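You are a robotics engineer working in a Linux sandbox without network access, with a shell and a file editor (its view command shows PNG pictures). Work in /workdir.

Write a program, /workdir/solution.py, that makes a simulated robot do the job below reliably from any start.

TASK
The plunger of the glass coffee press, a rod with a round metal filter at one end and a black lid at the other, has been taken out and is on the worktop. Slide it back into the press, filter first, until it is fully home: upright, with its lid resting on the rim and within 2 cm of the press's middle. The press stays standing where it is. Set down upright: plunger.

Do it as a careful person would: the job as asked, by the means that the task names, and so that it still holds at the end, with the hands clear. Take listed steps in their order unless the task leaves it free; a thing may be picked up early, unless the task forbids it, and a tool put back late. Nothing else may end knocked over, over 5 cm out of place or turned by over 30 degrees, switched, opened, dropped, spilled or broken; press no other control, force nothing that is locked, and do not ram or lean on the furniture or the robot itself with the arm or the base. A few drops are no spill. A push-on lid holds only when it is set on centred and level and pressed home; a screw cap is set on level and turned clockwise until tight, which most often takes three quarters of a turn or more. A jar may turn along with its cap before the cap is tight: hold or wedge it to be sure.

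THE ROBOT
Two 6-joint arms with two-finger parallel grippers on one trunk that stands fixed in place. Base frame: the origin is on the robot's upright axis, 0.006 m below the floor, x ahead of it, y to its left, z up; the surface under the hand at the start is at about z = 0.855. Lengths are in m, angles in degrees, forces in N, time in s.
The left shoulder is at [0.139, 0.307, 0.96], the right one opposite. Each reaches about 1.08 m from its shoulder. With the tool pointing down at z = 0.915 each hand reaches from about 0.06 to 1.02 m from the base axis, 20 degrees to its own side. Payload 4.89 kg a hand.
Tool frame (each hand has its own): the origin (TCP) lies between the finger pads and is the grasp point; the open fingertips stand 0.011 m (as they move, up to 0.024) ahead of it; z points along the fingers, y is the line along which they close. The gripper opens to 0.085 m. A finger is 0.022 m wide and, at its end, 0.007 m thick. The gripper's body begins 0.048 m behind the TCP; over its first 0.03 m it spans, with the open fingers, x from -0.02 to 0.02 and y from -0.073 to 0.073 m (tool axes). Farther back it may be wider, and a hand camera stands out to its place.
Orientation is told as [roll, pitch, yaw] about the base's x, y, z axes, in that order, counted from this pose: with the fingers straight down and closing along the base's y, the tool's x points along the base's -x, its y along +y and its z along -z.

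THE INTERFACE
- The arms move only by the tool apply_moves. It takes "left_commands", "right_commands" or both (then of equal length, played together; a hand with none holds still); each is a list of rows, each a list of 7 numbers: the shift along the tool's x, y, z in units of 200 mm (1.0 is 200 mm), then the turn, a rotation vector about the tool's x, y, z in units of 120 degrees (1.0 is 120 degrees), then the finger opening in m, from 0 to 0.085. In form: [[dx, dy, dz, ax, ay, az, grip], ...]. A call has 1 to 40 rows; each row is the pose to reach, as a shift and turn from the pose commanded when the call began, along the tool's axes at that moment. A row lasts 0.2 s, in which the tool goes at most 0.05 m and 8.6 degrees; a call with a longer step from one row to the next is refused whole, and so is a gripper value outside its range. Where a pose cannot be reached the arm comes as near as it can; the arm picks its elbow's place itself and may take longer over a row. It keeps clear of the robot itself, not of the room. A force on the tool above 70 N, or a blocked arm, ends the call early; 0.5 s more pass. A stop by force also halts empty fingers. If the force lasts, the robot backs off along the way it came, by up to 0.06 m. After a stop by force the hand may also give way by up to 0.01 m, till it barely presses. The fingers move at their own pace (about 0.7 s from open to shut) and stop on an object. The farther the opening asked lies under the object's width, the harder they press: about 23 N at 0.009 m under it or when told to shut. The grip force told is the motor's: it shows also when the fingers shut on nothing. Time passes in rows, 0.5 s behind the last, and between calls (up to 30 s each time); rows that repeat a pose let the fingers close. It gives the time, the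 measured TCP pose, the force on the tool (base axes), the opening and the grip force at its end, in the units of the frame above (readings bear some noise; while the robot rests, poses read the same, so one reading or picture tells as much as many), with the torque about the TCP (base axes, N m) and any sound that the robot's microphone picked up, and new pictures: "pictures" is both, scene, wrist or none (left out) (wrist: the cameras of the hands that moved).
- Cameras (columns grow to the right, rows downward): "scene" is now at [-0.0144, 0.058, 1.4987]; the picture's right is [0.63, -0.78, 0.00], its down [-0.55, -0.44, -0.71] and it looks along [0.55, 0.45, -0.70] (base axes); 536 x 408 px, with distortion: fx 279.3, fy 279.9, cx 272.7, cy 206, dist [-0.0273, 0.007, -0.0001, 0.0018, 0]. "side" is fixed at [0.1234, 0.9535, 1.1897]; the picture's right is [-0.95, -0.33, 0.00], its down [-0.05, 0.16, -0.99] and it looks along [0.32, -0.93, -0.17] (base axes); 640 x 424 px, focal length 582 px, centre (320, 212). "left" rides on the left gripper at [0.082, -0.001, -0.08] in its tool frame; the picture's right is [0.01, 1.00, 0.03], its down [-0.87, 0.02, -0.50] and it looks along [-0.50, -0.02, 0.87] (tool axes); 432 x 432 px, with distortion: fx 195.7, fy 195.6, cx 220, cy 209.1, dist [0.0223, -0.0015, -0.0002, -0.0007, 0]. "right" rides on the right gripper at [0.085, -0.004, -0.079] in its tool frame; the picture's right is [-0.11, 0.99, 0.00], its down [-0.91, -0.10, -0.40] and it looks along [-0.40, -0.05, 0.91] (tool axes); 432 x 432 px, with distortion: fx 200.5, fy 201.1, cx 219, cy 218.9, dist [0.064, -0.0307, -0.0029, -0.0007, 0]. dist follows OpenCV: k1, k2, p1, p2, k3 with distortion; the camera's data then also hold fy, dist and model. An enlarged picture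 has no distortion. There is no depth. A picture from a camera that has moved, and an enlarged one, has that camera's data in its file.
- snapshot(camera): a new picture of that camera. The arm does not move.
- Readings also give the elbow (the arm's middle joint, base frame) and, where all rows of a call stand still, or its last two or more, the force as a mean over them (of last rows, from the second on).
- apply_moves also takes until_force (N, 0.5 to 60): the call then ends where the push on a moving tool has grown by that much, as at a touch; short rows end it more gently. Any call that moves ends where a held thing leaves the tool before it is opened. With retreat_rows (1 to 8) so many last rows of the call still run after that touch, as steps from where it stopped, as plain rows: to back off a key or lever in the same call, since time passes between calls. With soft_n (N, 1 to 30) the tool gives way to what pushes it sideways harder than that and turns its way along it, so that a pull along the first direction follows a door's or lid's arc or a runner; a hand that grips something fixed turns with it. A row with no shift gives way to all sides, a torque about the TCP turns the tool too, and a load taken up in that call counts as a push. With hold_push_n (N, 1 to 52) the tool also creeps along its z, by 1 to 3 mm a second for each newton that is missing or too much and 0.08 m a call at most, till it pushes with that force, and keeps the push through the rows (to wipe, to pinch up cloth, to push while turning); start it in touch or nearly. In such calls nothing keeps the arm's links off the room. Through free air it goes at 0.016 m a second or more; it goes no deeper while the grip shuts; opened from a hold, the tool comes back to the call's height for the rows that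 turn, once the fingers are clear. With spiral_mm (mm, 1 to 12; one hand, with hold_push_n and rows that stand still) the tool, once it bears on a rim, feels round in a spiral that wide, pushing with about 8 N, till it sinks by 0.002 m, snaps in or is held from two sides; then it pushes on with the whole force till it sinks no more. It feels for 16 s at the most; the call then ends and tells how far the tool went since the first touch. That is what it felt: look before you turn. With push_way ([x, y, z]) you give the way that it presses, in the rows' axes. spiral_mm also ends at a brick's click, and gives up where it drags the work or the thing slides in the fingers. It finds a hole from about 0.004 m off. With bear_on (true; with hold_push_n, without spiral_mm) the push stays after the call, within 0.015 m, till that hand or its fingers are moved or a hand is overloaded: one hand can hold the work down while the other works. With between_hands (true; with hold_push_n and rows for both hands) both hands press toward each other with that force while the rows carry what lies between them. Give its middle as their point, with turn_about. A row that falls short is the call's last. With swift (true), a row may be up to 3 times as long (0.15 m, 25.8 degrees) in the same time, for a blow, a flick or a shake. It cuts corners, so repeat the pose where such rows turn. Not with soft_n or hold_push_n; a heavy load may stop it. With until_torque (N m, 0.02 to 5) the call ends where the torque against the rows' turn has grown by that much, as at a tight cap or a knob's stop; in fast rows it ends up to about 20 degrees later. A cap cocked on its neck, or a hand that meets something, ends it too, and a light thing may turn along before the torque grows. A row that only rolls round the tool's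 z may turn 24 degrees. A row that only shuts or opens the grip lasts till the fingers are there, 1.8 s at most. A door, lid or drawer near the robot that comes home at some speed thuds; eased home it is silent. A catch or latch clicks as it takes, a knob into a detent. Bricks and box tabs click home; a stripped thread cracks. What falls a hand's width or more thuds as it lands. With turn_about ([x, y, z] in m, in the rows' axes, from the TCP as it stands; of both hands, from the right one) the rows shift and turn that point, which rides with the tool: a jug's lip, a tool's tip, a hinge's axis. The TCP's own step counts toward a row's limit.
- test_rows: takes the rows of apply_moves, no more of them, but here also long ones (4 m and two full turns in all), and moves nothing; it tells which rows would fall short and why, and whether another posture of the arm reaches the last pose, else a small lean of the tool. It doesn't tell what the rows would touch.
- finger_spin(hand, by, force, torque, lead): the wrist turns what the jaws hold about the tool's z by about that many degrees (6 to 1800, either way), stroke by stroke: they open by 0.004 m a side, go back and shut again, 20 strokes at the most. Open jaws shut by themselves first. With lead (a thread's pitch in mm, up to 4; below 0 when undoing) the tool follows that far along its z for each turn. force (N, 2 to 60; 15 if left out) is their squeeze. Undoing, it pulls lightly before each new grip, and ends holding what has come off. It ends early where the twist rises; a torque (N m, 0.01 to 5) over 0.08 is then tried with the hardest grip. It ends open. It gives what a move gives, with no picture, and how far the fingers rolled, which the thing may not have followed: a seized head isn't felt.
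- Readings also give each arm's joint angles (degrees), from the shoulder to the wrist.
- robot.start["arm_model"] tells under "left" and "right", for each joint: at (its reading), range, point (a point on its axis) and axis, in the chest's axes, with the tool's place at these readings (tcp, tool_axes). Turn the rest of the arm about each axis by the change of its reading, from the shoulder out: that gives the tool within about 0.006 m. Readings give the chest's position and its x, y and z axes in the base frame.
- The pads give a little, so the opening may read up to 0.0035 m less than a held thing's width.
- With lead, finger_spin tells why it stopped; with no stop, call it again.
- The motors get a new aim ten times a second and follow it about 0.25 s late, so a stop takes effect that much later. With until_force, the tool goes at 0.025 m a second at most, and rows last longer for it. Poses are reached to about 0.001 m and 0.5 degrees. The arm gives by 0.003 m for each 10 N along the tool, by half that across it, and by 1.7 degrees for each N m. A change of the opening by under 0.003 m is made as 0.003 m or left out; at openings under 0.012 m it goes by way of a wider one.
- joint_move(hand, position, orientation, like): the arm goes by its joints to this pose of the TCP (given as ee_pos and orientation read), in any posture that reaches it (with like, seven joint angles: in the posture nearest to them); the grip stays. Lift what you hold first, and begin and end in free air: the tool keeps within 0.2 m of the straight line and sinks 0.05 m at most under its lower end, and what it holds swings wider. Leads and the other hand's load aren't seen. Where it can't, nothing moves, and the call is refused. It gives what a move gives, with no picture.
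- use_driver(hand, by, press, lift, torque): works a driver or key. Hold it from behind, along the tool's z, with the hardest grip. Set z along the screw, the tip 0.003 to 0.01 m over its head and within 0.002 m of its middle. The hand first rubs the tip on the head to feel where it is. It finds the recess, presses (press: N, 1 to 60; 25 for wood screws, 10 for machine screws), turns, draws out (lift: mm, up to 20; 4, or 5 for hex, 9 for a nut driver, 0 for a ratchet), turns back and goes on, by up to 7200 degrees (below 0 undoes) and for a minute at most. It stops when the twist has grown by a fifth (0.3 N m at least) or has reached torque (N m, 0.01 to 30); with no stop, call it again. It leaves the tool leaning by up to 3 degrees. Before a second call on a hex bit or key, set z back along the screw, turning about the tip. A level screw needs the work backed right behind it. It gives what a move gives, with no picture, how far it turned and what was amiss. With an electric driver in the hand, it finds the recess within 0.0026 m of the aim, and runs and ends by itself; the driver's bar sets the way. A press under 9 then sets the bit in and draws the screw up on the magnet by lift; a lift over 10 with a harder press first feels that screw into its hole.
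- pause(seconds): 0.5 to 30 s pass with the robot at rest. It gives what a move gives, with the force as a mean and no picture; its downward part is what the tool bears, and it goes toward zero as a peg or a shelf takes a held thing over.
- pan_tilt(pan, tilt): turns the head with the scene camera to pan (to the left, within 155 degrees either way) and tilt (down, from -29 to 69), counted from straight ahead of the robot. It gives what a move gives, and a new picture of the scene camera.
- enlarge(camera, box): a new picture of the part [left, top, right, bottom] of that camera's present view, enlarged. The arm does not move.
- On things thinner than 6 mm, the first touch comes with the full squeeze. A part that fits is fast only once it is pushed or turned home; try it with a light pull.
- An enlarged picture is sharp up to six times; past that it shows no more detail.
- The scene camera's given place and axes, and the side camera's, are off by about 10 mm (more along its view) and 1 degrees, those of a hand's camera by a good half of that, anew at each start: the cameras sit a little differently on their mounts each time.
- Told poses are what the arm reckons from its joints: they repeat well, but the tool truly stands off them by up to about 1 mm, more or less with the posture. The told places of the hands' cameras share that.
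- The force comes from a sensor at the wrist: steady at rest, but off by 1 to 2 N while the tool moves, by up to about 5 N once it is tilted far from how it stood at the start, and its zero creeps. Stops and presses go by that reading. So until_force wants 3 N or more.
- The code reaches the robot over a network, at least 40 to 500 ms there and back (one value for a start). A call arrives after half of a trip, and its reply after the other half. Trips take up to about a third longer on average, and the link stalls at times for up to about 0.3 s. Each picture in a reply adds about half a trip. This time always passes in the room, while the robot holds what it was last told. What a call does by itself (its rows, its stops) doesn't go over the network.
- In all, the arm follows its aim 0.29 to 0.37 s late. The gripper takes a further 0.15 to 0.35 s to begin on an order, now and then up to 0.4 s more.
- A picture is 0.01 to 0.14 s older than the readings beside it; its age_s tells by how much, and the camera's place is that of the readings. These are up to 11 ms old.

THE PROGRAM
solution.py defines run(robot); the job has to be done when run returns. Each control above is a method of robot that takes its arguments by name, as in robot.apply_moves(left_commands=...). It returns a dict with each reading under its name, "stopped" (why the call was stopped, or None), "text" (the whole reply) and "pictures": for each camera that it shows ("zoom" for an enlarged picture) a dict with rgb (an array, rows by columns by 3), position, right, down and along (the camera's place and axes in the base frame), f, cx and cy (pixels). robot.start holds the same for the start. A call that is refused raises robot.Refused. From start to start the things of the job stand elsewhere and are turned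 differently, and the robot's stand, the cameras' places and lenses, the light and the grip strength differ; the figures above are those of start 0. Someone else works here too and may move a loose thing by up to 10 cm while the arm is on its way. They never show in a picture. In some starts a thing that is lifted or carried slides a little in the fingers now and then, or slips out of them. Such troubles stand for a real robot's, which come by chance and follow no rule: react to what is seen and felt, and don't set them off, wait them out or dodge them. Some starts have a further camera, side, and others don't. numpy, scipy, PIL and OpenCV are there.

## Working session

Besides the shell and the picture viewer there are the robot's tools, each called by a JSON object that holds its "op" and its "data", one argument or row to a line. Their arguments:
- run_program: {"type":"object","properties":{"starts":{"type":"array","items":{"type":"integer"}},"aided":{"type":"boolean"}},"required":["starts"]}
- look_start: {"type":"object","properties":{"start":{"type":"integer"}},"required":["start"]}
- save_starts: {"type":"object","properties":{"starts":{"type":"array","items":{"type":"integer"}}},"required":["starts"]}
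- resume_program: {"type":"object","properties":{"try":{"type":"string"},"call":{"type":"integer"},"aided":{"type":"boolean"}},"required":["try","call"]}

Start 0 reads:
time: 0.0
left_ee_pos: [0.3354, 0.4492, 1.1535]
left_orientation: [0.0, 0.0, 0.0]
left_wrist_force: [0.0, 0.0, 0.0]
left_ft_torque: [0.0, 0.0, 0.0]
left_grip_width: 0.0851
left_grasp_force: 0.1
left_joint angles: [-34.9, -34.4, 0.0, 111.9, 77.5, 90.0, -34.9]
left_elbow: [-0.1329, 0.2771, 1.311]
right_ee_pos: [0.3817, 0.0691, 1.1308]
right_orientation: [0.1, -0.1, 0.1]
right_wrist_force: [0.0, 0.0, 0.0]
right_ft_torque: [0.0, 0.0, 0.0]
right_grip_width: 0.0851
right_grasp_force: 0.0
right_joint angles: [43.4, 10.5, 0.0, 80.3, 90.9, 90.0, 43.3]
right_elbow: [0.1111, -0.362, 1.3781]
chest position: [-0.0, -0.0001, 0.9601]
chest axes: [[1.0, 0.0003, 0.0], [-0.0003, 1.0, 0.0], [0.0, 0.0, 1.0]]
head pan, tilt: [39.1, 44.8]
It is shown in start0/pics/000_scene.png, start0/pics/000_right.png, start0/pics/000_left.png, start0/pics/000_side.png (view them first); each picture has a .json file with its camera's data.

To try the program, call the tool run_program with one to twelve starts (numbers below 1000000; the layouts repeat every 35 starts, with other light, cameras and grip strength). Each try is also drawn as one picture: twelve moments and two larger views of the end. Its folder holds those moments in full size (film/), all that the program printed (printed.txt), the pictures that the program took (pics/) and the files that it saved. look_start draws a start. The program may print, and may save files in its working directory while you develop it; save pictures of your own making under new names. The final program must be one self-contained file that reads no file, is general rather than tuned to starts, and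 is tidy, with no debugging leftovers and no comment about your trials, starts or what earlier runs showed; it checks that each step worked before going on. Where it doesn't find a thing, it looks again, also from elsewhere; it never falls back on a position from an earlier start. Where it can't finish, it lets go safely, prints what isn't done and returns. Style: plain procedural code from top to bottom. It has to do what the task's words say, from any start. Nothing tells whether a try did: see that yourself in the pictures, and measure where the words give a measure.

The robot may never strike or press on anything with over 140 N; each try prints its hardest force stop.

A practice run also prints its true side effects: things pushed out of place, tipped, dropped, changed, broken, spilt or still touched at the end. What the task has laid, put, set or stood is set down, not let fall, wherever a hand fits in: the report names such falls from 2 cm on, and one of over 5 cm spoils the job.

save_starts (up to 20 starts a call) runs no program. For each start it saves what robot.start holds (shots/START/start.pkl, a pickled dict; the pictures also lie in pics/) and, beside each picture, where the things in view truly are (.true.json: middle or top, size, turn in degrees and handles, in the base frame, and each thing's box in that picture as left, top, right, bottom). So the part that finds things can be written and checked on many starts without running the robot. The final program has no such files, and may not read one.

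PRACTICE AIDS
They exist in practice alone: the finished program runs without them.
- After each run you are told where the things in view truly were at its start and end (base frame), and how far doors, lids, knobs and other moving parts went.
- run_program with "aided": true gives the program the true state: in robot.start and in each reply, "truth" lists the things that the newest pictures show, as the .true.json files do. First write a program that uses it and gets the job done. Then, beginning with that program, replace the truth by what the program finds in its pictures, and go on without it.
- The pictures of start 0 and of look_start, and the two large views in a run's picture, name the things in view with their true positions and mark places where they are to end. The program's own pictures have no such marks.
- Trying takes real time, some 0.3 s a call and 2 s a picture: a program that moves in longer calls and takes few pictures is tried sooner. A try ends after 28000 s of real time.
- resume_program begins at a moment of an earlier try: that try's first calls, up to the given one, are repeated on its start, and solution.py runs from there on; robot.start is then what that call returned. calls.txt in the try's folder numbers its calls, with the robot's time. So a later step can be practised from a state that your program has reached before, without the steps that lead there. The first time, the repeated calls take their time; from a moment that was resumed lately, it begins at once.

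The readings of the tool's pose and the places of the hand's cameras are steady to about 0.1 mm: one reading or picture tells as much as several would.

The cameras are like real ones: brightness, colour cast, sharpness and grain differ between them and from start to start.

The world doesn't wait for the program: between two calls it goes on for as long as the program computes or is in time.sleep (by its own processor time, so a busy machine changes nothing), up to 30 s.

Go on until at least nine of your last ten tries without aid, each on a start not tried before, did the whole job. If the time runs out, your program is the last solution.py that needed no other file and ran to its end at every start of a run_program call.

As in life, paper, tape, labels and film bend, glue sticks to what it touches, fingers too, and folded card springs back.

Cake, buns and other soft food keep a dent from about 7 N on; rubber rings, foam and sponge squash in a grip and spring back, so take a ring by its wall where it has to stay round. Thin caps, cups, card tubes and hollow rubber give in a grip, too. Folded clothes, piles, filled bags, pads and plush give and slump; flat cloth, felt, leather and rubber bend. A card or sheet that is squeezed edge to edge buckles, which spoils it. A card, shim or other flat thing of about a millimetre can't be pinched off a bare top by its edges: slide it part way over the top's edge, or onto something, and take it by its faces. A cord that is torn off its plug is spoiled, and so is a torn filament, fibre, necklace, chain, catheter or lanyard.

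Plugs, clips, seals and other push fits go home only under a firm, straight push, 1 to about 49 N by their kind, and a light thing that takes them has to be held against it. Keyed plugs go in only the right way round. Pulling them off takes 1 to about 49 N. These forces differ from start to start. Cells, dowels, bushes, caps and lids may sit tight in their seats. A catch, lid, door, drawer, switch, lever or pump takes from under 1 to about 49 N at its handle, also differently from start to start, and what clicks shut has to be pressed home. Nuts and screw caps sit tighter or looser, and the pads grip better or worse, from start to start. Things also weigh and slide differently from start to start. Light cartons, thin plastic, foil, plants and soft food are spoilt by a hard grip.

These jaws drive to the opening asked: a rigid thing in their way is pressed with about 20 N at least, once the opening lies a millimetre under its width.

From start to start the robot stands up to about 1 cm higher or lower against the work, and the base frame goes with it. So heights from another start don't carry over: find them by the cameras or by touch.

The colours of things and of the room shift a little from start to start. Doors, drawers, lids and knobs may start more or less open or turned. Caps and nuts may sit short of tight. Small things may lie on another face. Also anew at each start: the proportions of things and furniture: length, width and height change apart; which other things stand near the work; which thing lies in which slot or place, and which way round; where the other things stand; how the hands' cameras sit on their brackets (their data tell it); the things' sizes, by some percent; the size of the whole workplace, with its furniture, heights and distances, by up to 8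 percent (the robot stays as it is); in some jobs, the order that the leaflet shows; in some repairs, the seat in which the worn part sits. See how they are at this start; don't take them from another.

```bash
cd /workdir; ls -laR . | head -50; cat start0/pics/*.json; nproc; python -c "import cv2,scipy,numpy;print(cv2.__version__,scipy.__version__,numpy.__version__)"
```

```text
.:
total 16
drwxr-xr-x  4 agent agent 4096 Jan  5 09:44 .
drwxr-xr-x 22 root  root  4096 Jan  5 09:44 ..
drwxr-xr-x  2 agent agent 4096 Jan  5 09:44 pics
drwxr-xr-x  3 agent agent 4096 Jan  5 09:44 start0

./pics:
total 8
drwxr-xr-x 2 agent agent 4096 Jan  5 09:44 .
drwxr-xr-x 4 agent agent 4096 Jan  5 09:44 ..

./start0:
total 12
drwxr-xr-x 3 agent agent 4096 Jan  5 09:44 .
drwxr-xr-x 4 agent agent 4096 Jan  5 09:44 ..
drwxr-xr-x 2 agent agent 4096 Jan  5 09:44 pics

./start0/pics:
total 1216
drwxr-xr-x 2 agent agent   4096 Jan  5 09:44 .
drwxr-xr-x 3 agent agent   4096 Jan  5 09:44 ..
-rw-r--r-- 1 agent agent    280 Jan  1  1970 000_left.json
-rw-r--r-- 1 agent agent 250514 Jan  1  1970 000_left.png
-rw-r--r-- 1 agent agent    279 Jan  1  1970 000_right.json
-rw-r--r-- 1 agent agent 266319 Jan  1  1970 000_right.png
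-rw-r--r-- 1 agent agent    274 Jan  1  1970 000_scene.json
-rw-r--r-- 1 agent agent 294436 Jan  1  1970 000_scene.png
-rw-r--r-- 1 agent agent    199 Jan  1  1970 000_side.json
-rw-r--r-- 1 agent agent 398747 Jan  1  1970 000_side.png
{"position": [0.2533, 0.4479, 1.2335], "right": [-0.0058, 0.9995, -0.0309], "down": [0.8662, 0.0205, 0.4993], "along": [0.4997, -0.0238, -0.8659], "f": 195.7, "cx": 220.0, "cy": 209.1, "fy": 195.6, "dist": [0.0223, -0.0015, -0.0002, -0.0007, 0], "model": "radial", "age_s": 0.019}{"position": [0.2961, 0.0645, 1.2092], "right": [0.1073, 0.9942, -0.0002], "down": [0.9096, -0.0981, 0.4037], "along": [0.4013, -0.0435, -0.9149], "f": 200.5, "cx": 219.0, "cy": 218.9, "fy": 201.1, "dist": [0.064, -0.0307, -0.0029, -0.0007, 0], "model": "radial", "age_s": 0.026}{"position": [-0.0144, 0.058, 1.4987], "right": [0.6303, -0.7763, 0.0], "down": [-0.547, -0.4441, -0.7096], "along": [0.5509, 0.4473, -0.7046], "f": 279.3, "cx": 272.7, "cy": 206.0, "fy": 279.9, "dist": [-0.0273, 0.007, -0.0001, 0.0018, 0], "model": "radial", "age_s": 0.04}{"position": [0.1234, 0.9535, 1.1897], "right": [-0.9452, -0.3264, 0.0], "down": [-0.0543, 0.1571, -0.9861], "along": [0.3218, -0.9321, -0.1662], "f": 582.5, "cx": 320.0, "cy": 212.0, "age_s": 0.066}2
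4.12.0 1.16.1 2.3.5
```

View /workdir/start0/pics/000_scene.png

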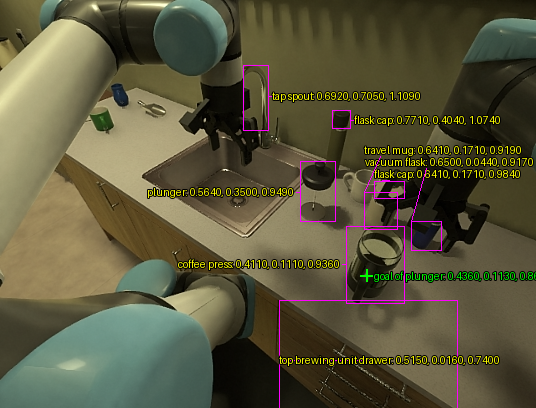

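View /workdir/start0/pics/000_right.png

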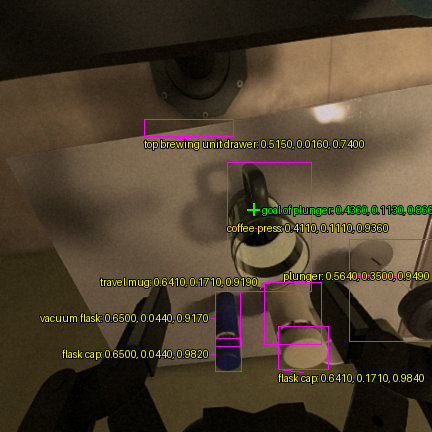

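View /workdir/start0/pics/000_left.png

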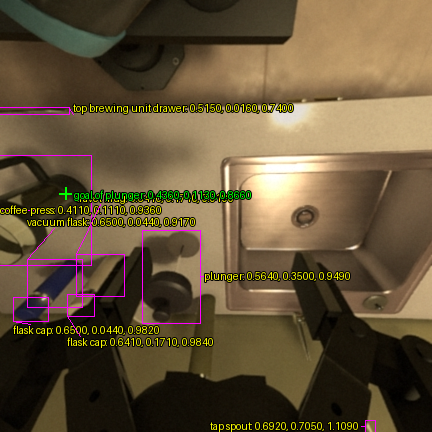

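View /workdir/start0/pics/000_side.png

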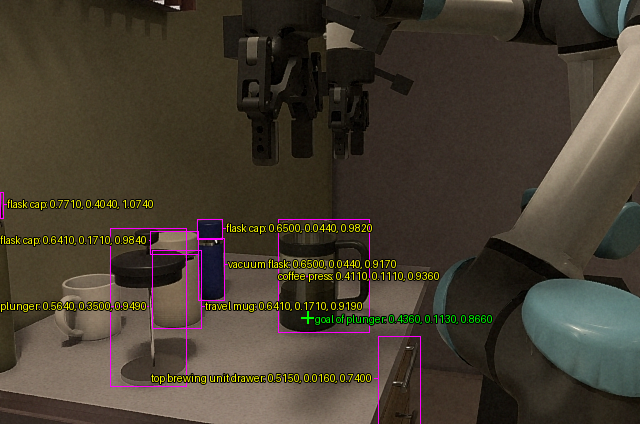

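{"op": "save_starts", "data": {
  "starts": [0,1,2,3,4,5,6,7,8,9,10,11,12,13,14,15,16,17,18,19]
}}

```text
shots/0: start.pkl, pics/000_scene.true.json, pics/000_right.true.json, pics/000_left.true.json, pics/000_side.true.json
shots/1: start.pkl, pics/000_scene.true.json, pics/000_right.true.json, pics/000_left.true.json
shots/2: start.pkl, pics/000_scene.true.json, pics/000_right.true.json, pics/000_left.true.json
shots/3: start.pkl, pics/000_scene.true.json, pics/000_right.true.json, pics/000_left.true.json
shots/4: start.pkl, pics/000_scene.true.json, pics/000_right.true.json, pics/000_left.true.json
shots/5: start.pkl, pics/000_scene.true.json, pics/000_right.true.json, pics/000_left.true.json
shots/6: start.pkl, pics/000_scene.true.json, pics/000_right.true.json, pics/000_left.true.json
shots/7: start.pkl, pics/000_scene.true.json, pics/000_right.true.json, pics/000_left.true.json
shots/8: start.pkl, pics/000_scene.true.json, pics/000_right.true.json, pics/000_left.true.json
shots/9: start.pkl, pics/000_scene.true.json, pics/000_right.true.json, pics/000_left.true.json
shots/10: start.pkl, pics/000_scene.true.json, pics/000_right.true.json, pics/000_left.true.json
shots/11: start.pkl, pics/000_scene.true.json, pics/000_right.true.json, pics/000_left.true.json
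shots/12: start.pkl, pics/000_scene.true.json, pics/000_right.true.json, pics/000_left.true.json
shots/13: start.pkl, pics/000_scene.true.json, pics/000_right.true.json, pics/000_left.true.json
shots/14: start.pkl, pics/000_scene.true.json, pics/000_right.true.json, pics/000_left.true.json
shots/15: start.pkl, pics/000_scene.true.json, pics/000_right.true.json, pics/000_left.true.json
shots/16: start.pkl, pics/000_scene.true.json, pics/000_right.true.json, pics/000_left.true.json
shots/17: start.pkl, pics/000_scene.true.json, pics/000_right.true.json, pics/000_left.true.json
shots/18: start.pkl, pics/000_scene.true.json, pics/000_right.true.json, pics/000_left.true.json
start 19: the simulator could not run this start; take another
```

```bash
cd /workdir; ls -R shots/0; cat shots/0/pics/*scene.true.json; python -c "
import pickle
d=pickle.load(open('shots/0/start.pkl','rb'))
for k,v in d.items():
    if k!='pictures': print(k,repr(v))
for k,v in d['pictures'].items(): print(k,{a:b for a,b in v.items() if a!='rgb'})
"
```

```text
shots/0:
pics
start.pkl

shots/0/pics:
000_left.json
000_left.png
000_left.true.json
000_right.json
000_right.png
000_right.true.json
000_scene.json
000_scene.png
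000_scene.true.json
000_side.json
000_side.png
000_side.true.json
{"time_s": 0.0, "things": [{"name": "plunger", "centre": [0.564, 0.35, 0.949], "size": [0.091, 0.091, 0.189], "yaw": -106.0, "tilt": 0, "foot_top_z": [0.855, 1.044], "handles": [[0.564, 0.35, 1.036]], "box": [300, 161, 335, 221]}, {"name": "press", "top": [0.436, 0.113, 0.866], "size": [0.062, 0.062], "yaw": -175.0}, {"name": "coffee press", "centre": [0.411, 0.111, 0.936], "size": [0.144, 0.09, 0.161], "yaw": -175.0, "tilt": 0, "foot_top_z": [0.855, 1.016], "handles": [[0.346, 0.104, 0.944]], "box": [346, 226, 404, 303]}, {"name": "flask cap", "centre": [0.65, 0.044, 0.982], "size": [0.045, 0.045, 0.028], "yaw": -14.0, "tilt": 0, "foot_top_z": [0.968, 0.996]}, {"name": "flask cap", "centre": [0.641, 0.171, 0.984], "size": [0.074, 0.074, 0.023], "yaw": 177.0, "tilt": 0, "foot_top_z": [0.973, 0.996], "box": [374, 181, 404, 198]}, {"name": "vacuum flask", "centre": [0.65, 0.044, 0.917], "size": [0.046, 0.046, 0.124], "yaw": -14.0, "tilt": 0, "foot_top_z": [0.855, 0.979], "box": [411, 221, 441, 250]}, {"name": "travel mug", "centre": [0.641, 0.171, 0.919], "size": [0.075, 0.075, 0.129], "yaw": 177.0, "tilt": 0, "foot_top_z": [0.855, 0.984], "box": [364, 192, 397, 229]}, {"name": "top brewing unit drawer", "centre": [0.515, 0.016, 0.74], "handles": [[0.287, 0.005, 0.757]], "moves": "slides", "axis": [-1.0, -0.05, 0.0], "now": 0.0, "shut_open": [0.0, 0.443], "box": [279, 300, 457, 418]}, {"name": "tap spout", "centre": [0.692, 0.705, 1.109], "handles": [[0.588, 0.7, 1.075]], "moves": "turns", "axis": [0.0, 0.0, 1.0], "pivot": [0.765, 0.709, 0.941], "now": 0.0, "shut_open": [0.0, 60.0], "box": [243, 65, 268, 130]}, {"name": "flask cap", "centre": [0.771, 0.404, 1.074], "size": [0.049, 0.049, 0.037], "yaw": -28.0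, "tilt": 0, "foot_top_z": [1.056, 1.093], "box": [332, 110, 350, 128]}]}stopped None
text 'time: 0.0\nleft_ee_pos: [0.3354, 0.4492, 1.1535]\nleft_orientation: [0.0, 0.0, 0.0]\nleft_wrist_force: [0.0, 0.0, 0.0]\nleft_ft_torque: [0.0, 0.0, 0.0]\nleft_grip_width: 0.0851\nleft_grasp_force: 0.1\nleft_joint angles: [-34.9, -34.4, 0.0, 111.9, 77.5, 90.0, -34.9]\nleft_elbow: [-0.1329, 0.2771, 1.311]\nright_ee_pos: [0.3817, 0.0691, 1.1308]\nright_orientation: [0.1, -0.1, 0.1]\nright_wrist_force: [0.0, 0.0, 0.0]\nright_ft_torque: [0.0, 0.0, 0.0]\nright_grip_width: 0.0851\nright_grasp_force: 0.0\nright_joint angles: [43.4, 10.5, 0.0, 80.3, 90.9, 90.0, 43.3]\nright_elbow: [0.1111, -0.362, 1.3781]\nchest position: [-0.0, -0.0001, 0.9601]\nchest axes: [[1.0, 0.0003, 0.0], [-0.0003, 1.0, 0.0], [0.0, 0.0, 1.0]]\nhead pan, tilt: [39.1, 44.8]'
time 0.0
left_ee_pos [0.3354, 0.4492, 1.1535]
left_orientation [0.0, 0.0, 0.0]
left_wrist_force [0.0, 0.0, 0.0]
left_ft_torque [0.0, 0.0, 0.0]
left_grip_width 0.0851
left_grasp_force 0.1
left_joint angles [-34.9, -34.4, 0.0, 111.9, 77.5, 90.0, -34.9]
left_elbow [-0.1329, 0.2771, 1.311]
right_ee_pos [0.3817, 0.0691, 1.1308]
right_orientation [0.1, -0.1, 0.1]
right_wrist_force [0.0, 0.0, 0.0]
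right_ft_torque [0.0, 0.0, 0.0]
right_grip_width 0.0851
right_grasp_force 0.0
right_joint angles [43.4, 10.5, 0.0, 80.3, 90.9, 90.0, 43.3]
right_elbow [0.1111, -0.362, 1.3781]
chest position [-0.0, -0.0001, 0.9601]
chest axes [[1.0, 0.0003, 0.0], [-0.0003, 1.0, 0.0], [0.0, 0.0, 1.0]]
head pan, tilt [39.1, 44.8]
arm_model {'left': {'at': [-34.94, -34.4, 0.0, 111.89, 77.48, 90.01, -34.91], 'range': [[-170.0, 170.0], [-95.0, 112.0], [0.0, 0.0], [2.0, 164.0], [-66.0, 273.0], [-170.0, 170.0], [-175.0, 175.0]], 'point': [[0.06, 0.42, 0.0], [0.139, 0.3069, 0.0], [0.139, 0.3069, 0.0], [-0.1328, 0.2767, 0.3507], [0.1809, 0.4959, 0.4356], [0.2537, 0.3918, 0.4356], [0.3356, 0.4491, 0.3356]], 'axis': [[0.0, 0.0, -1.0], [-0.5728, 0.8197, 0.0], [0.0, 0.0, 0.0], [-0.5728, 0.8197, 0.0], [0.5728, -0.8197, 0.0], [0.8197, 0.5728, -0.0002], [0.0003, -0.0001, 1.0]], 'slides': [False, False, False, False, False, False, False], 'tcp': [0.3356, 0.4491, 0.1935], 'tool_axes': [[-1.0, -0.0006, 0.0003], [-0.0006, 1.0, 0.0001], [-0.0003, 0.0001, -1.0]]}, 'right': {'at': [43.42, 10.48, 0.0, 80.3, 90.91, 89.97, 43.34], 'range': [[-170.0, 170.0], [-95.0, 112.0], [0.0, 0.0], [2.0, 164.0], [-66.0, 273.0], [-170.0, 170.0], [-175.0, 175.0]], 'point': [[0.06, -0.42, 0.0], [-0.0349, -0.3198, 0.0], [-0.0349, -0.3198, 0.0], [0.1113, -0.3618, 0.4179], [0.396, -0.0923, 0.4126], [0.3087, -0.0001, 0.4126], [0.3815, 0.0688, 0.3128]], 'axis': [[0.0, 0.0, 1.0], [-0.6874, 0.7263, 0.0], [0.0, 0.0, 0.0], [-0.6874, 0.7263, 0.0], [0.6874, -0.7263, 0.0], [-0.7263, -0.6874, -0.0022], [0.0013, 0.0019, -1.0]], 'slides': [False, False, False, False, False, False, False], 'tcp': [0.3817, 0.0691, 0.1707], 'tool_axes': [[-1.0, -0.0015, -0.0013], [-0.0015, 1.0, 0.0019], [0.0013, 0.0019, -1.0]]}}
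scene {'position': array([-0.0144,  0.058 ,  1.4987]), 'right': array([ 0.6303, -0.7763,  0.    ]), 'down': array([-0.547 , -0.4441, -0.7096]), 'along': array([ 0.5509,  0.4473, -0.7046]), 'f': 279.3, 'cx': 272.7, 'cy': 206.0, 'fy': 279.9, 'dist': array([-0.0273,  0.007 , -0.0001,  0.0018,  0.    ]), 'model': 'radial', 'age_s': 0.04}
right {'position': array([0.2961, 0.0645, 1.2092]), 'right': array([ 1.073e-01,  9.942e-01, -2.000e-04]), 'down': array([ 0.9096, -0.0981,  0.4037]), 'along': array([ 0.4013, -0.0435, -0.9149]), 'f': 200.5, 'cx': 219.0, 'cy': 218.9, 'fy': 201.1, 'dist': array([ 0.064 , -0.0307, -0.0029, -0.0007,  0.    ]), 'model': 'radial', 'age_s': 0.026}
left {'position': array([0.2533, 0.4479, 1.2335]), 'right': array([-0.0058,  0.9995, -0.0309]), 'down': array([0.8662, 0.0205, 0.4993]), 'along': array([ 0.4997, -0.0238, -0.8659]), 'f': 195.7, 'cx': 220.0, 'cy': 209.1, 'fy': 195.6, 'dist': array([ 0.0223, -0.0015, -0.0002, -0.0007,  0.    ]), 'model': 'radial', 'age_s': 0.019}
side {'position': array([0.1234, 0.9535, 1.1897]), 'right': array([-0.9452, -0.3264,  0.    ]), 'down': array([-0.0543,  0.1571, -0.9861]), 'along': array([ 0.3218, -0.9321, -0.1662]), 'f': 582.5, 'cx': 320.0, 'cy': 212.0, 'age_s': 0.066}
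```

{"op": "save_starts", "data": {
  "starts": [20,21,22,23,24,25,26,27,28,29,30,31,32,33,34,54]
}}

```text
shots/20: start.pkl, pics/000_scene.true.json, pics/000_right.true.json, pics/000_left.true.json
shots/21: start.pkl, pics/000_scene.true.json, pics/000_right.true.json, pics/000_left.true.json
shots/22: start.pkl, pics/000_scene.true.json, pics/000_right.true.json, pics/000_left.true.json
shots/23: start.pkl, pics/000_scene.true.json, pics/000_right.true.json, pics/000_left.true.json
shots/24: start.pkl, pics/000_scene.true.json, pics/000_right.true.json, pics/000_left.true.json
shots/25: start.pkl, pics/000_scene.true.json, pics/000_right.true.json, pics/000_left.true.json
shots/26: start.pkl, pics/000_scene.true.json, pics/000_right.true.json, pics/000_left.true.json
shots/27: start.pkl, pics/000_scene.true.json, pics/000_right.true.json, pics/000_left.true.json
shots/28: start.pkl, pics/000_scene.true.json, pics/000_right.true.json, pics/000_left.true.json
shots/29: start.pkl, pics/000_scene.true.json, pics/000_right.true.json, pics/000_left.true.json
shots/30: start.pkl, pics/000_scene.true.json, pics/000_right.true.json, pics/000_left.true.json
shots/31: start.pkl, pics/000_scene.true.json, pics/000_right.true.json, pics/000_left.true.json
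shots/32: start.pkl, pics/000_scene.true.json, pics/000_right.true.json, pics/000_left.true.json
shots/33: start.pkl, pics/000_scene.true.json, pics/000_right.true.json, pics/000_left.true.json
shots/34: start.pkl, pics/000_scene.true.json, pics/000_right.true.json, pics/000_left.true.json
shots/54: start.pkl, pics/000_scene.true.json, pics/000_right.true.json, pics/000_left.true.json, pics/000_side.true.json
```

```bash
cd /workdir; cat > summ.py <<'E'
import json,glob,pickle,os,numpy as np,cv2
ss=sorted(int(s) for s in os.listdir('shots') if os.path.exists(f'shots/{s}/start.pkl'))
ims=[]
for s in ss:
    d=pickle.load(open(f'shots/{s}/start.pkl','rb'))
    T={}
    for f in glob.glob(f'shots/{s}/pics/*.true.json'):
        for t in json.load(open(f))['things']: T[t['name']]=t
    p=T.get('plunger');c=T.get('coffee press');g=T.get('press')
    print(s,'PL',p and (p['centre'],p['size'],p['tilt'],p['foot_top_z'],p['handles'][0][2]),'PR',g and (g['top'],g['size'][0]),c and (c['size'],c['yaw'],c['foot_top_z']))
    print('     ',d['left_ee_pos'],d['right_ee_pos'],d['left_orientation'],d['right_orientation'],d['head pan, tilt'],list(d['pictures']),[k for k in T if k not in('plunger','coffee press','press')])
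    im=d['pictures']['scene']['rgb'][:,:,::-1].copy();cv2.putText(im,str(s),(5,25),0,0.9,(0,255,255),2);ims.append(cv2.resize(im,(536,408)))
while len(ims)%9: ims.append(ims[0]*0)
for i in range(0,len(ims),9):
    cv2.imwrite(f'pics/m{i//9}.png',np.vstack([np.hstack(ims[i+j*3:i+j*3+3]) for j in range(3)]))
E
python summ.py
```

```text
0 PL ([0.564, 0.35, 0.949], [0.091, 0.091, 0.189], 0, [0.855, 1.044], 1.036) PR ([0.436, 0.113, 0.866], 0.062) ([0.144, 0.09, 0.161], -175.0, [0.855, 1.016])
      [0.3354, 0.4492, 1.1535] [0.3817, 0.0691, 1.1308] [0.0, 0.0, 0.0] [0.1, -0.1, 0.1] [39.1, 44.8] ['scene', 'right', 'left', 'side'] ['flask cap', 'vacuum flask', 'travel mug', 'top brewing unit drawer', 'tap spout']
1 PL ([0.838, 0.08, 0.966], [0.093, 0.093, 0.192], 0, [0.87, 1.062], 1.054) PR None ([0.147, 0.091, 0.164], 179.0, [0.87, 1.034])
      [0.5754, 0.281, 1.1088] [0.6075, -0.2884, 1.1276] [0.0, -0.1, 0.0] [0.0, 0.0, 0.0] [-13.3, 33.0] ['scene', 'right', 'left'] ['canister lid']
2 PL ([0.517, -0.004, 0.981], [0.094, 0.094, 0.195], 0, [0.883, 1.078], 1.07) PR ([0.336, -0.17, 0.895], 0.064) ([0.149, 0.092, 0.167], 47.0, [0.883, 1.05])
      [0.458, 0.1227, 1.2008] [0.578, -0.4105, 1.1374] [0.0, 0.0, -0.1] [0.0, -0.1, 0.0] [-5.7, 54.1] ['scene', 'right', 'left'] ['flask cap', 'vacuum flask', 'mug']
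3 PL ([0.472, 0.114, 0.975], [0.094, 0.094, 0.193], 0, [0.878, 1.072], 1.064) PR ([0.592, -0.059, 0.89], 0.063) ([0.147, 0.092, 0.165], -156.0, [0.878, 1.044])
      [0.5271, 0.3032, 1.1912] [0.5833, -0.2245, 1.151] [0.0, 0.0, 0.0] [0.0, 0.0, 0.0] [16.0, 45.0] ['scene', 'right', 'left'] ['canister lid', 'cocoa canister', 'flask cap', 'mug', 'vacuum flask', 'tap spout']
4 PL ([0.314, 0.122, 0.944], [0.092, 0.092, 0.19], 0, [0.849, 1.039], 1.031) PR None ([0.145, 0.09, 0.162], -12.0, [0.849, 1.012])
      [0.5705, 0.3581, 1.1735] [0.5317, -0.1761, 1.1634] [0.0, 0.0, 0.0] [0.1, 0.1, 0.0] [16.7, 53.3] ['scene', 'right', 'left'] ['canister lid', 'cocoa canister', 'tap spout', 'tap lever', 'mug']
5 PL ([0.56, 0.141, 0.941], [0.09, 0.09, 0.187], 0, [0.848, 1.035], 1.027) PR ([0.557, -0.163, 0.859], 0.061) ([0.142, 0.089, 0.16], 84.0, [0.848, 1.007])
      [0.5685, 0.25, 1.0893] [0.5151, -0.2211, 1.1642] [0.0, 0.0, 0.0] [0.0, 0.0, 0.0] [-4.0, 42.9] ['scene', 'right', 'left'] ['tap spout', 'bag of sugar', 'mug', 'top brewing unit drawer']
6 PL ([0.323, 0.067, 0.941], [0.092, 0.092, 0.19], 0, [0.846, 1.036], 1.028) PR ([0.488, -0.149, 0.857], 0.062) ([0.145, 0.09, 0.163], -70.0, [0.846, 1.008])
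      [0.5359, 0.1641, 1.132] [0.5613, -0.3456, 1.1139] [0.0, 0.0, -0.1] [0.1, -0.1, -0.1] [-6.2, 63.7] ['scene', 'right', 'left'] ['mug']
7 PL ([0.292, -0.097, 0.96], [0.094, 0.094, 0.194], 0, [0.863, 1.058], 1.049) PR None ([0.148, 0.092, 0.166], -17.0, [0.863, 1.029])
      [0.3875, 0.0129, 1.1913] [0.4327, -0.4204, 1.1324] [0.1, 0.1, 0.0] [0.0, 0.0, 0.0] [-30.1, 51.7] ['scene', 'right', 'left'] ['flask cap', 'mug', 'vacuum flask']
8 PL ([0.438, 0.254, 0.972], [0.094, 0.094, 0.194], 0, [0.875, 1.069], 1.06) PR None ([0.148, 0.092, 0.166], 24.0, [0.875, 1.04])
      [0.5873, 0.5414, 1.123] [0.3876, 0.0188, 1.2002] [0.0, 0.1, 0.1] [0.0, 0.0, -0.1] [25.9, 45.0] ['scene', 'right', 'left'] ['tap spout', 'flask cap', 'tap lever', 'vacuum flask', 'canister lid', 'cocoa canister']
9 PL ([0.572, 0.146, 0.934], [0.09, 0.09, 0.187], 0, [0.84, 1.027], 1.019) PR None ([0.142, 0.088, 0.159], 122.0, [0.84, 1.0])
      [0.6408, 0.2717, 1.077] [0.5129, -0.2261, 1.128] [0.1, -0.1, -0.1] [0.0, 0.0, 0.0] [-6.8, 53.6] ['scene', 'right', 'left'] ['flask cap', 'vacuum flask', 'canister lid', 'cocoa canister', 'mug', 'tap spout', 'tap lever', 'top brewing unit drawer']
10 PL ([0.795, 0.051, 0.951], [0.093, 0.093, 0.192], 0, [0.855, 1.047], 1.039) PR ([0.648, -0.049, 0.867], 0.062) ([0.146, 0.091, 0.164], -84.0, [0.855, 1.019])
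      [0.5302, 0.1815, 1.1766] [0.639, -0.3462, 1.1038] [0.0, 0.0, 0.0] [0.0, 0.0, 0.0] [12.9, 40.9] ['scene', 'right', 'left'] ['flask cap', 'canister lid', 'cocoa canister', 'travel mug']
11 PL ([0.361, 0.14, 0.934], [0.091, 0.091, 0.188], 0, [0.84, 1.027], 1.02) PR None ([0.143, 0.089, 0.16], -23.0, [0.84, 1.0])
      [0.4903, 0.2721, 1.1466] [0.6114, -0.222, 1.1067] [0.1, 0.0, 0.0] [0.0, 0.1, 0.3] [10.3, 54.9] ['scene', 'right', 'left'] ['bag of sugar', 'mug', 'tap spout', 'top brewing unit drawer']
12 PL ([0.564, 0.235, 0.938], [0.091, 0.091, 0.189], 0, [0.844, 1.033], 1.025) PR None ([0.144, 0.09, 0.161], -44.0, [0.844, 1.005])
      [0.3804, 0.4116, 1.1127] [0.6524, -0.2823, 1.0672] [0.0, 0.0, 0.0] [0.0, 0.1, 0.0] [36.9, 50.9] ['scene', 'right', 'left'] ['tap spout', 'flask cap', 'vacuum flask', 'mug', 'tap lever']
13 PL ([0.558, 0.163, 0.94], [0.091, 0.091, 0.189], 0, [0.846, 1.034], 1.026) PR ([0.303, -0.069, 0.857], 0.062) ([0.144, 0.089, 0.161], 52.0, [0.846, 1.007])
      [0.4965, 0.2598, 1.1267] [0.4576, -0.1256, 1.1875] [0.0, 0.0, -0.2] [0.0, 0.0, 0.0] [10.5, 54.7] ['scene', 'right', 'left'] ['bag of sugar', 'flask cap', 'vacuum flask', 'mug', 'tap spout']
14 PL ([0.529, 0.162, 0.971], [0.095, 0.095, 0.195], 0, [0.873, 1.069], 1.061) PR None ([0.149, 0.093, 0.167], 54.0, [0.873, 1.04])
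      [0.4912, 0.2707, 1.2024] [0.4587, -0.1205, 1.1923] [0.0, 0.0, 0.0] [0.0, 0.1, 0.0] [0.7, 54.9] ['scene', 'right', 'left'] ['flask cap', 'vacuum flask', 'canister lid', 'cocoa canister', 'tap spout', 'mug', 'top brewing unit drawer', 'tap lever']
15 PL ([0.592, 0.044, 0.95], [0.091, 0.091, 0.189], 0, [0.856, 1.045], 1.037) PR ([0.399, -0.102, 0.867], 0.061) ([0.144, 0.089, 0.161], -68.0, [0.856, 1.017])
      [0.5381, 0.1566, 1.1287] [0.5138, -0.2236, 1.1629] [-0.1, -0.1, -0.1] [0.0, 0.0, 0.0] [14.7, 54.8] ['scene', 'right', 'left'] ['flask cap', 'canister lid', 'vacuum flask', 'cocoa canister', 'mug', 'tap spout', 'top brewing unit drawer']
16 PL ([0.28, 0.04, 0.962], [0.093, 0.093, 0.191], 0, [0.866, 1.057], 1.049) PR ([0.434, -0.085, 0.877], 0.062) ([0.146, 0.091, 0.164], -42.0, [0.866, 1.03])
      [0.5148, 0.2222, 1.174] [0.5098, -0.2335, 1.1295] [0.0, 0.0, 0.0] [0.0, 0.0, 0.0] [20.0, 62.8] ['scene', 'right', 'left'] ['flask cap', 'vacuum flask', 'mug', 'bag of sugar', 'tap spout', 'top brewing unit drawer', 'tap lever']
17 PL ([0.412, 0.035, 0.941], [0.091, 0.091, 0.187], 0, [0.847, 1.034], 1.026) PR None ([0.143, 0.089, 0.16], 12.0, [0.847, 1.007])
      [0.5366, 0.1623, 1.103] [0.5052, -0.2424, 1.1459] [0.0, -0.1, 0.0] [0.0, 0.0, 0.0] [-10.4, 52.8] ['scene', 'right', 'left'] ['bag of sugar', 'mug', 'tap spout', 'tap lever', 'top brewing unit drawer']
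18 PL ([0.59, 0.136, 0.952], [0.092, 0.092, 0.19], 0, [0.857, 1.047], 1.039) PR None ([0.145, 0.09, 0.162], 109.0, [0.857, 1.019])
      [0.5668, 0.296, 1.0992] [0.5353, -0.1666, 1.1353] [0.0, 0.0, 0.0] [0.0, 0.0, -0.1] [-5.9, 46.3] ['scene', 'right', 'left'] ['flask cap', 'vacuum flask', 'mug', 'tap spout', 'tap lever', 'top brewing unit drawer']
20 PL ([0.514, 0.29, 0.955], [0.092, 0.092, 0.19], 0, [0.86, 1.05], 1.042) PR ([0.431, 0.107, 0.872], 0.062) ([0.145, 0.09, 0.162], -113.0, [0.86, 1.023])
      [0.4494, 0.4769, 1.1758] [0.3874, 0.0222, 1.1912] [0.0, 0.0, 0.0] [0.0, 0.0, 0.0] [17.6, 38.4] ['scene', 'right', 'left'] ['tap spout', 'flask cap', 'bag of sugar', 'vacuum flask', 'tap lever']
21 PL ([0.556, 0.157, 0.971], [0.095, 0.095, 0.195], 0, [0.873, 1.069], 1.061) PR None ([0.149, 0.093, 0.167], -121.0, [0.873, 1.04])
      [0.499, 0.2553, 1.2035] [0.5885, -0.1872, 1.1341] [0.0, 0.0, 0.0] [0.1, -0.1, 0.0] [15.9, 47.0] ['scene', 'right', 'left'] ['mug', 'flask cap', 'vacuum flask', 'top brewing unit drawer', 'tap spout']
22 PL ([0.616, 0.238, 0.985], [0.095, 0.095, 0.195], 0, [0.887, 1.082], 1.074) PR ([0.429, -0.037, 0.899], 0.064) ([0.149, 0.093, 0.167], -164.0, [0.887, 1.054])
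      [0.5345, 0.4081, 1.2272] [0.4578, -0.1247, 1.2024] [0.0, 0.0, 0.0] [0.0, 0.0, -0.1] [0.8, 44.0] ['scene', 'right', 'left'] ['tap spout', 'flask cap', 'vacuum flask', 'tap lever', 'mug', 'top brewing unit drawer']
23 PL ([0.342, 0.016, 0.985], [0.096, 0.096, 0.197], 0, [0.886, 1.084], 1.076) PR ([0.44, -0.169, 0.898], 0.064) ([0.15, 0.094, 0.169], 114.0, [0.886, 1.055])
      [0.5473, 0.1183, 1.1429] [0.4864, -0.2781, 1.2007] [0.0, 0.0, 0.0] [0.0, 0.0, 0.0] [-11.6, 59.5] ['scene', 'right', 'left'] ['bag of sugar', 'mug', 'top brewing unit drawer']
24 PL ([0.537, 0.366, 0.961], [0.092, 0.092, 0.191], 0, [0.866, 1.057], 1.049) PR None ([0.145, 0.09, 0.163], 109.0, [0.866, 1.029])
      [0.5567, 0.4313, 1.1261] [0.4737, 0.0184, 1.1276] [0.0, 0.0, 0.1] [0.0, 0.0, 0.0] [22.1, 33.9] ['scene', 'right', 'left'] ['tap spout', 'canister lid', 'tap lever', 'cocoa canister', 'mug', 'top brewing unit drawer']
25 PL ([0.483, 0.171, 0.954], [0.093, 0.093, 0.192], 0, [0.858, 1.05], 1.041) PR ([0.442, -0.062, 0.869], 0.062) ([0.146, 0.091, 0.164], -118.0, [0.858, 1.022])
      [0.4941, 0.3451, 1.1012] [0.5455, -0.1283, 1.103] [0.0, 0.0, -0.1] [0.0, 0.0, -0.1] [0.2, 43.1] ['scene', 'right', 'left'] ['mug', 'tap spout', 'top brewing unit drawer', 'tap lever']
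26 PL ([0.493, 0.164, 0.973], [0.094, 0.094, 0.194], 0, [0.877, 1.07], 1.062) PR ([0.479, -0.11, 0.888], 0.063) ([0.148, 0.092, 0.165], 69.0, [0.877, 1.042])
      [0.5503, 0.2703, 1.1652] [0.5303, -0.1817, 1.1846] [0.1, 0.0, -0.1] [0.0, 0.0, 0.0] [-8.2, 49.0] ['scene', 'right', 'left'] ['flask cap', 'vacuum flask', 'travel mug', 'mug', 'tap spout', 'top brewing unit drawer']
27 PL ([0.522, 0.076, 0.945], [0.093, 0.093, 0.191], 0, [0.85, 1.041], 1.033) PR ([0.467, -0.148, 0.861], 0.062) ([0.146, 0.091, 0.163], 167.0, [0.85, 1.013])
      [0.5326, 0.174, 1.1361] [0.5476, -0.2472, 1.1889] [0.0, 0.0, 0.0] [0.0, 0.0, 0.0] [-6.6, 48.6] ['scene', 'right', 'left'] ['flask cap', 'vacuum flask', 'mug', 'top brewing unit drawer']
28 PL ([0.307, 0.019, 0.968], [0.095, 0.095, 0.196], 0, [0.87, 1.066], 1.058) PR None ([0.149, 0.093, 0.167], -165.0, [0.87, 1.038])
      [0.4644, 0.0972, 1.1868] [0.5695, -0.4717, 1.1473] [0.0, 0.0, 0.0] [-0.1, 0.0, 0.0] [-13.3, 54.9] ['scene', 'right', 'left'] ['flask cap', 'vacuum flask', 'mug']
29 PL ([0.488, 0.277, 0.992], [0.095, 0.095, 0.197], 0, [0.893, 1.09], 1.082) PR ([0.374, -0.032, 0.905], 0.064) ([0.15, 0.093, 0.168], -13.0, [0.893, 1.062])
      [0.4952, 0.4563, 1.1369] [0.4672, -0.0818, 1.1876] [0.0, 0.0, -0.1] [0.0, 0.0, -0.1] [22.7, 52.1] ['scene', 'right', 'left'] ['flask cap', 'vacuum flask', 'travel mug', 'tap spout', 'mug', 'canister lid', 'tap lever', 'cocoa canister', 'top brewing unit drawer']
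30 PL ([0.56, -0.028, 0.972], [0.093, 0.093, 0.193], 0, [0.875, 1.068], 1.06) PR ([0.433, -0.224, 0.887], 0.063) ([0.147, 0.091, 0.165], -97.0, [0.875, 1.04])
      [0.4627, 0.104, 1.1622] [0.5151, -0.3993, 1.1705] [-0.1, 0.1, 0.1] [0.1, 0.0, 0.1] [-16.8, 50.4] ['scene', 'right', 'left'] ['flask cap', 'vacuum flask', 'mug']
31 PL ([0.524, 0.381, 0.975], [0.095, 0.095, 0.195], 0, [0.877, 1.073], 1.065) PR ([0.46, 0.076, 0.889], 0.064) ([0.149, 0.093, 0.167], -54.0, [0.877, 1.044])
      [0.5301, 0.5483, 1.1646] [0.4739, 0.0188, 1.1358] [0.0, 0.0, 0.0] [0.0, -0.1, 0.0] [12.4, 48.0] ['scene', 'right', 'left'] ['tap spout', 'flask cap', 'mug', 'full carrier bag', 'tap lever', 'travel mug', 'top brewing unit drawer']
32 PL ([0.541, 0.207, 0.957], [0.092, 0.092, 0.191], 0, [0.861, 1.052], 1.044) PR ([0.31, -0.003, 0.873], 0.062) ([0.145, 0.09, 0.163], -90.0, [0.861, 1.024])
      [0.458, 0.3233, 1.1816] [0.472, -0.0456, 1.1465] [0.0, -0.1, 0.0] [0.0, -0.1, 0.1] [23.9, 53.9] ['scene', 'right', 'left'] ['flask cap', 'tap spout', 'mug', 'vacuum flask', 'top brewing unit drawer', 'tap lever']
33 PL ([0.302, 0.116, 0.936], [0.092, 0.092, 0.189], 0, [0.841, 1.03], 1.022) PR ([0.438, -0.091, 0.852], 0.062) ([0.144, 0.09, 0.162], -64.0, [0.841, 1.003])
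      [0.5118, 0.2286, 1.1584] [0.618, -0.1995, 1.1024] [0.0, 0.0, 0.0] [0.0, 0.0, -0.1] [18.6, 52.2] ['scene', 'right', 'left'] ['mug']
34 PL ([0.383, -0.006, 0.971], [0.095, 0.095, 0.195], 0, [0.874, 1.069], 1.061) PR None ([0.149, 0.093, 0.167], 114.0, [0.874, 1.041])
      [0.3806, 0.0751, 1.2125] [0.5584, -0.377, 1.2075] [0.0, 0.0, 0.0] [0.0, 0.0, -0.1] [-2.2, 46.2] ['scene', 'right', 'left'] ['canister lid', 'cocoa canister', 'bag of sugar']
54 PL ([0.432, 0.025, 0.928], [0.095, 0.095, 0.197], 87, [0.865, 0.991], 0.933) PR None ([0.15, 0.093, 0.168], -94.0, [0.883, 1.051])
      [0.3875, -0.0245, 1.2048] [0.3498, -0.4885, 1.1662] [0.0, 0.0, 0.1] [-0.1, 0.0, 0.0] [-4.7, 55.9] ['scene', 'right', 'left', 'side'] []
```

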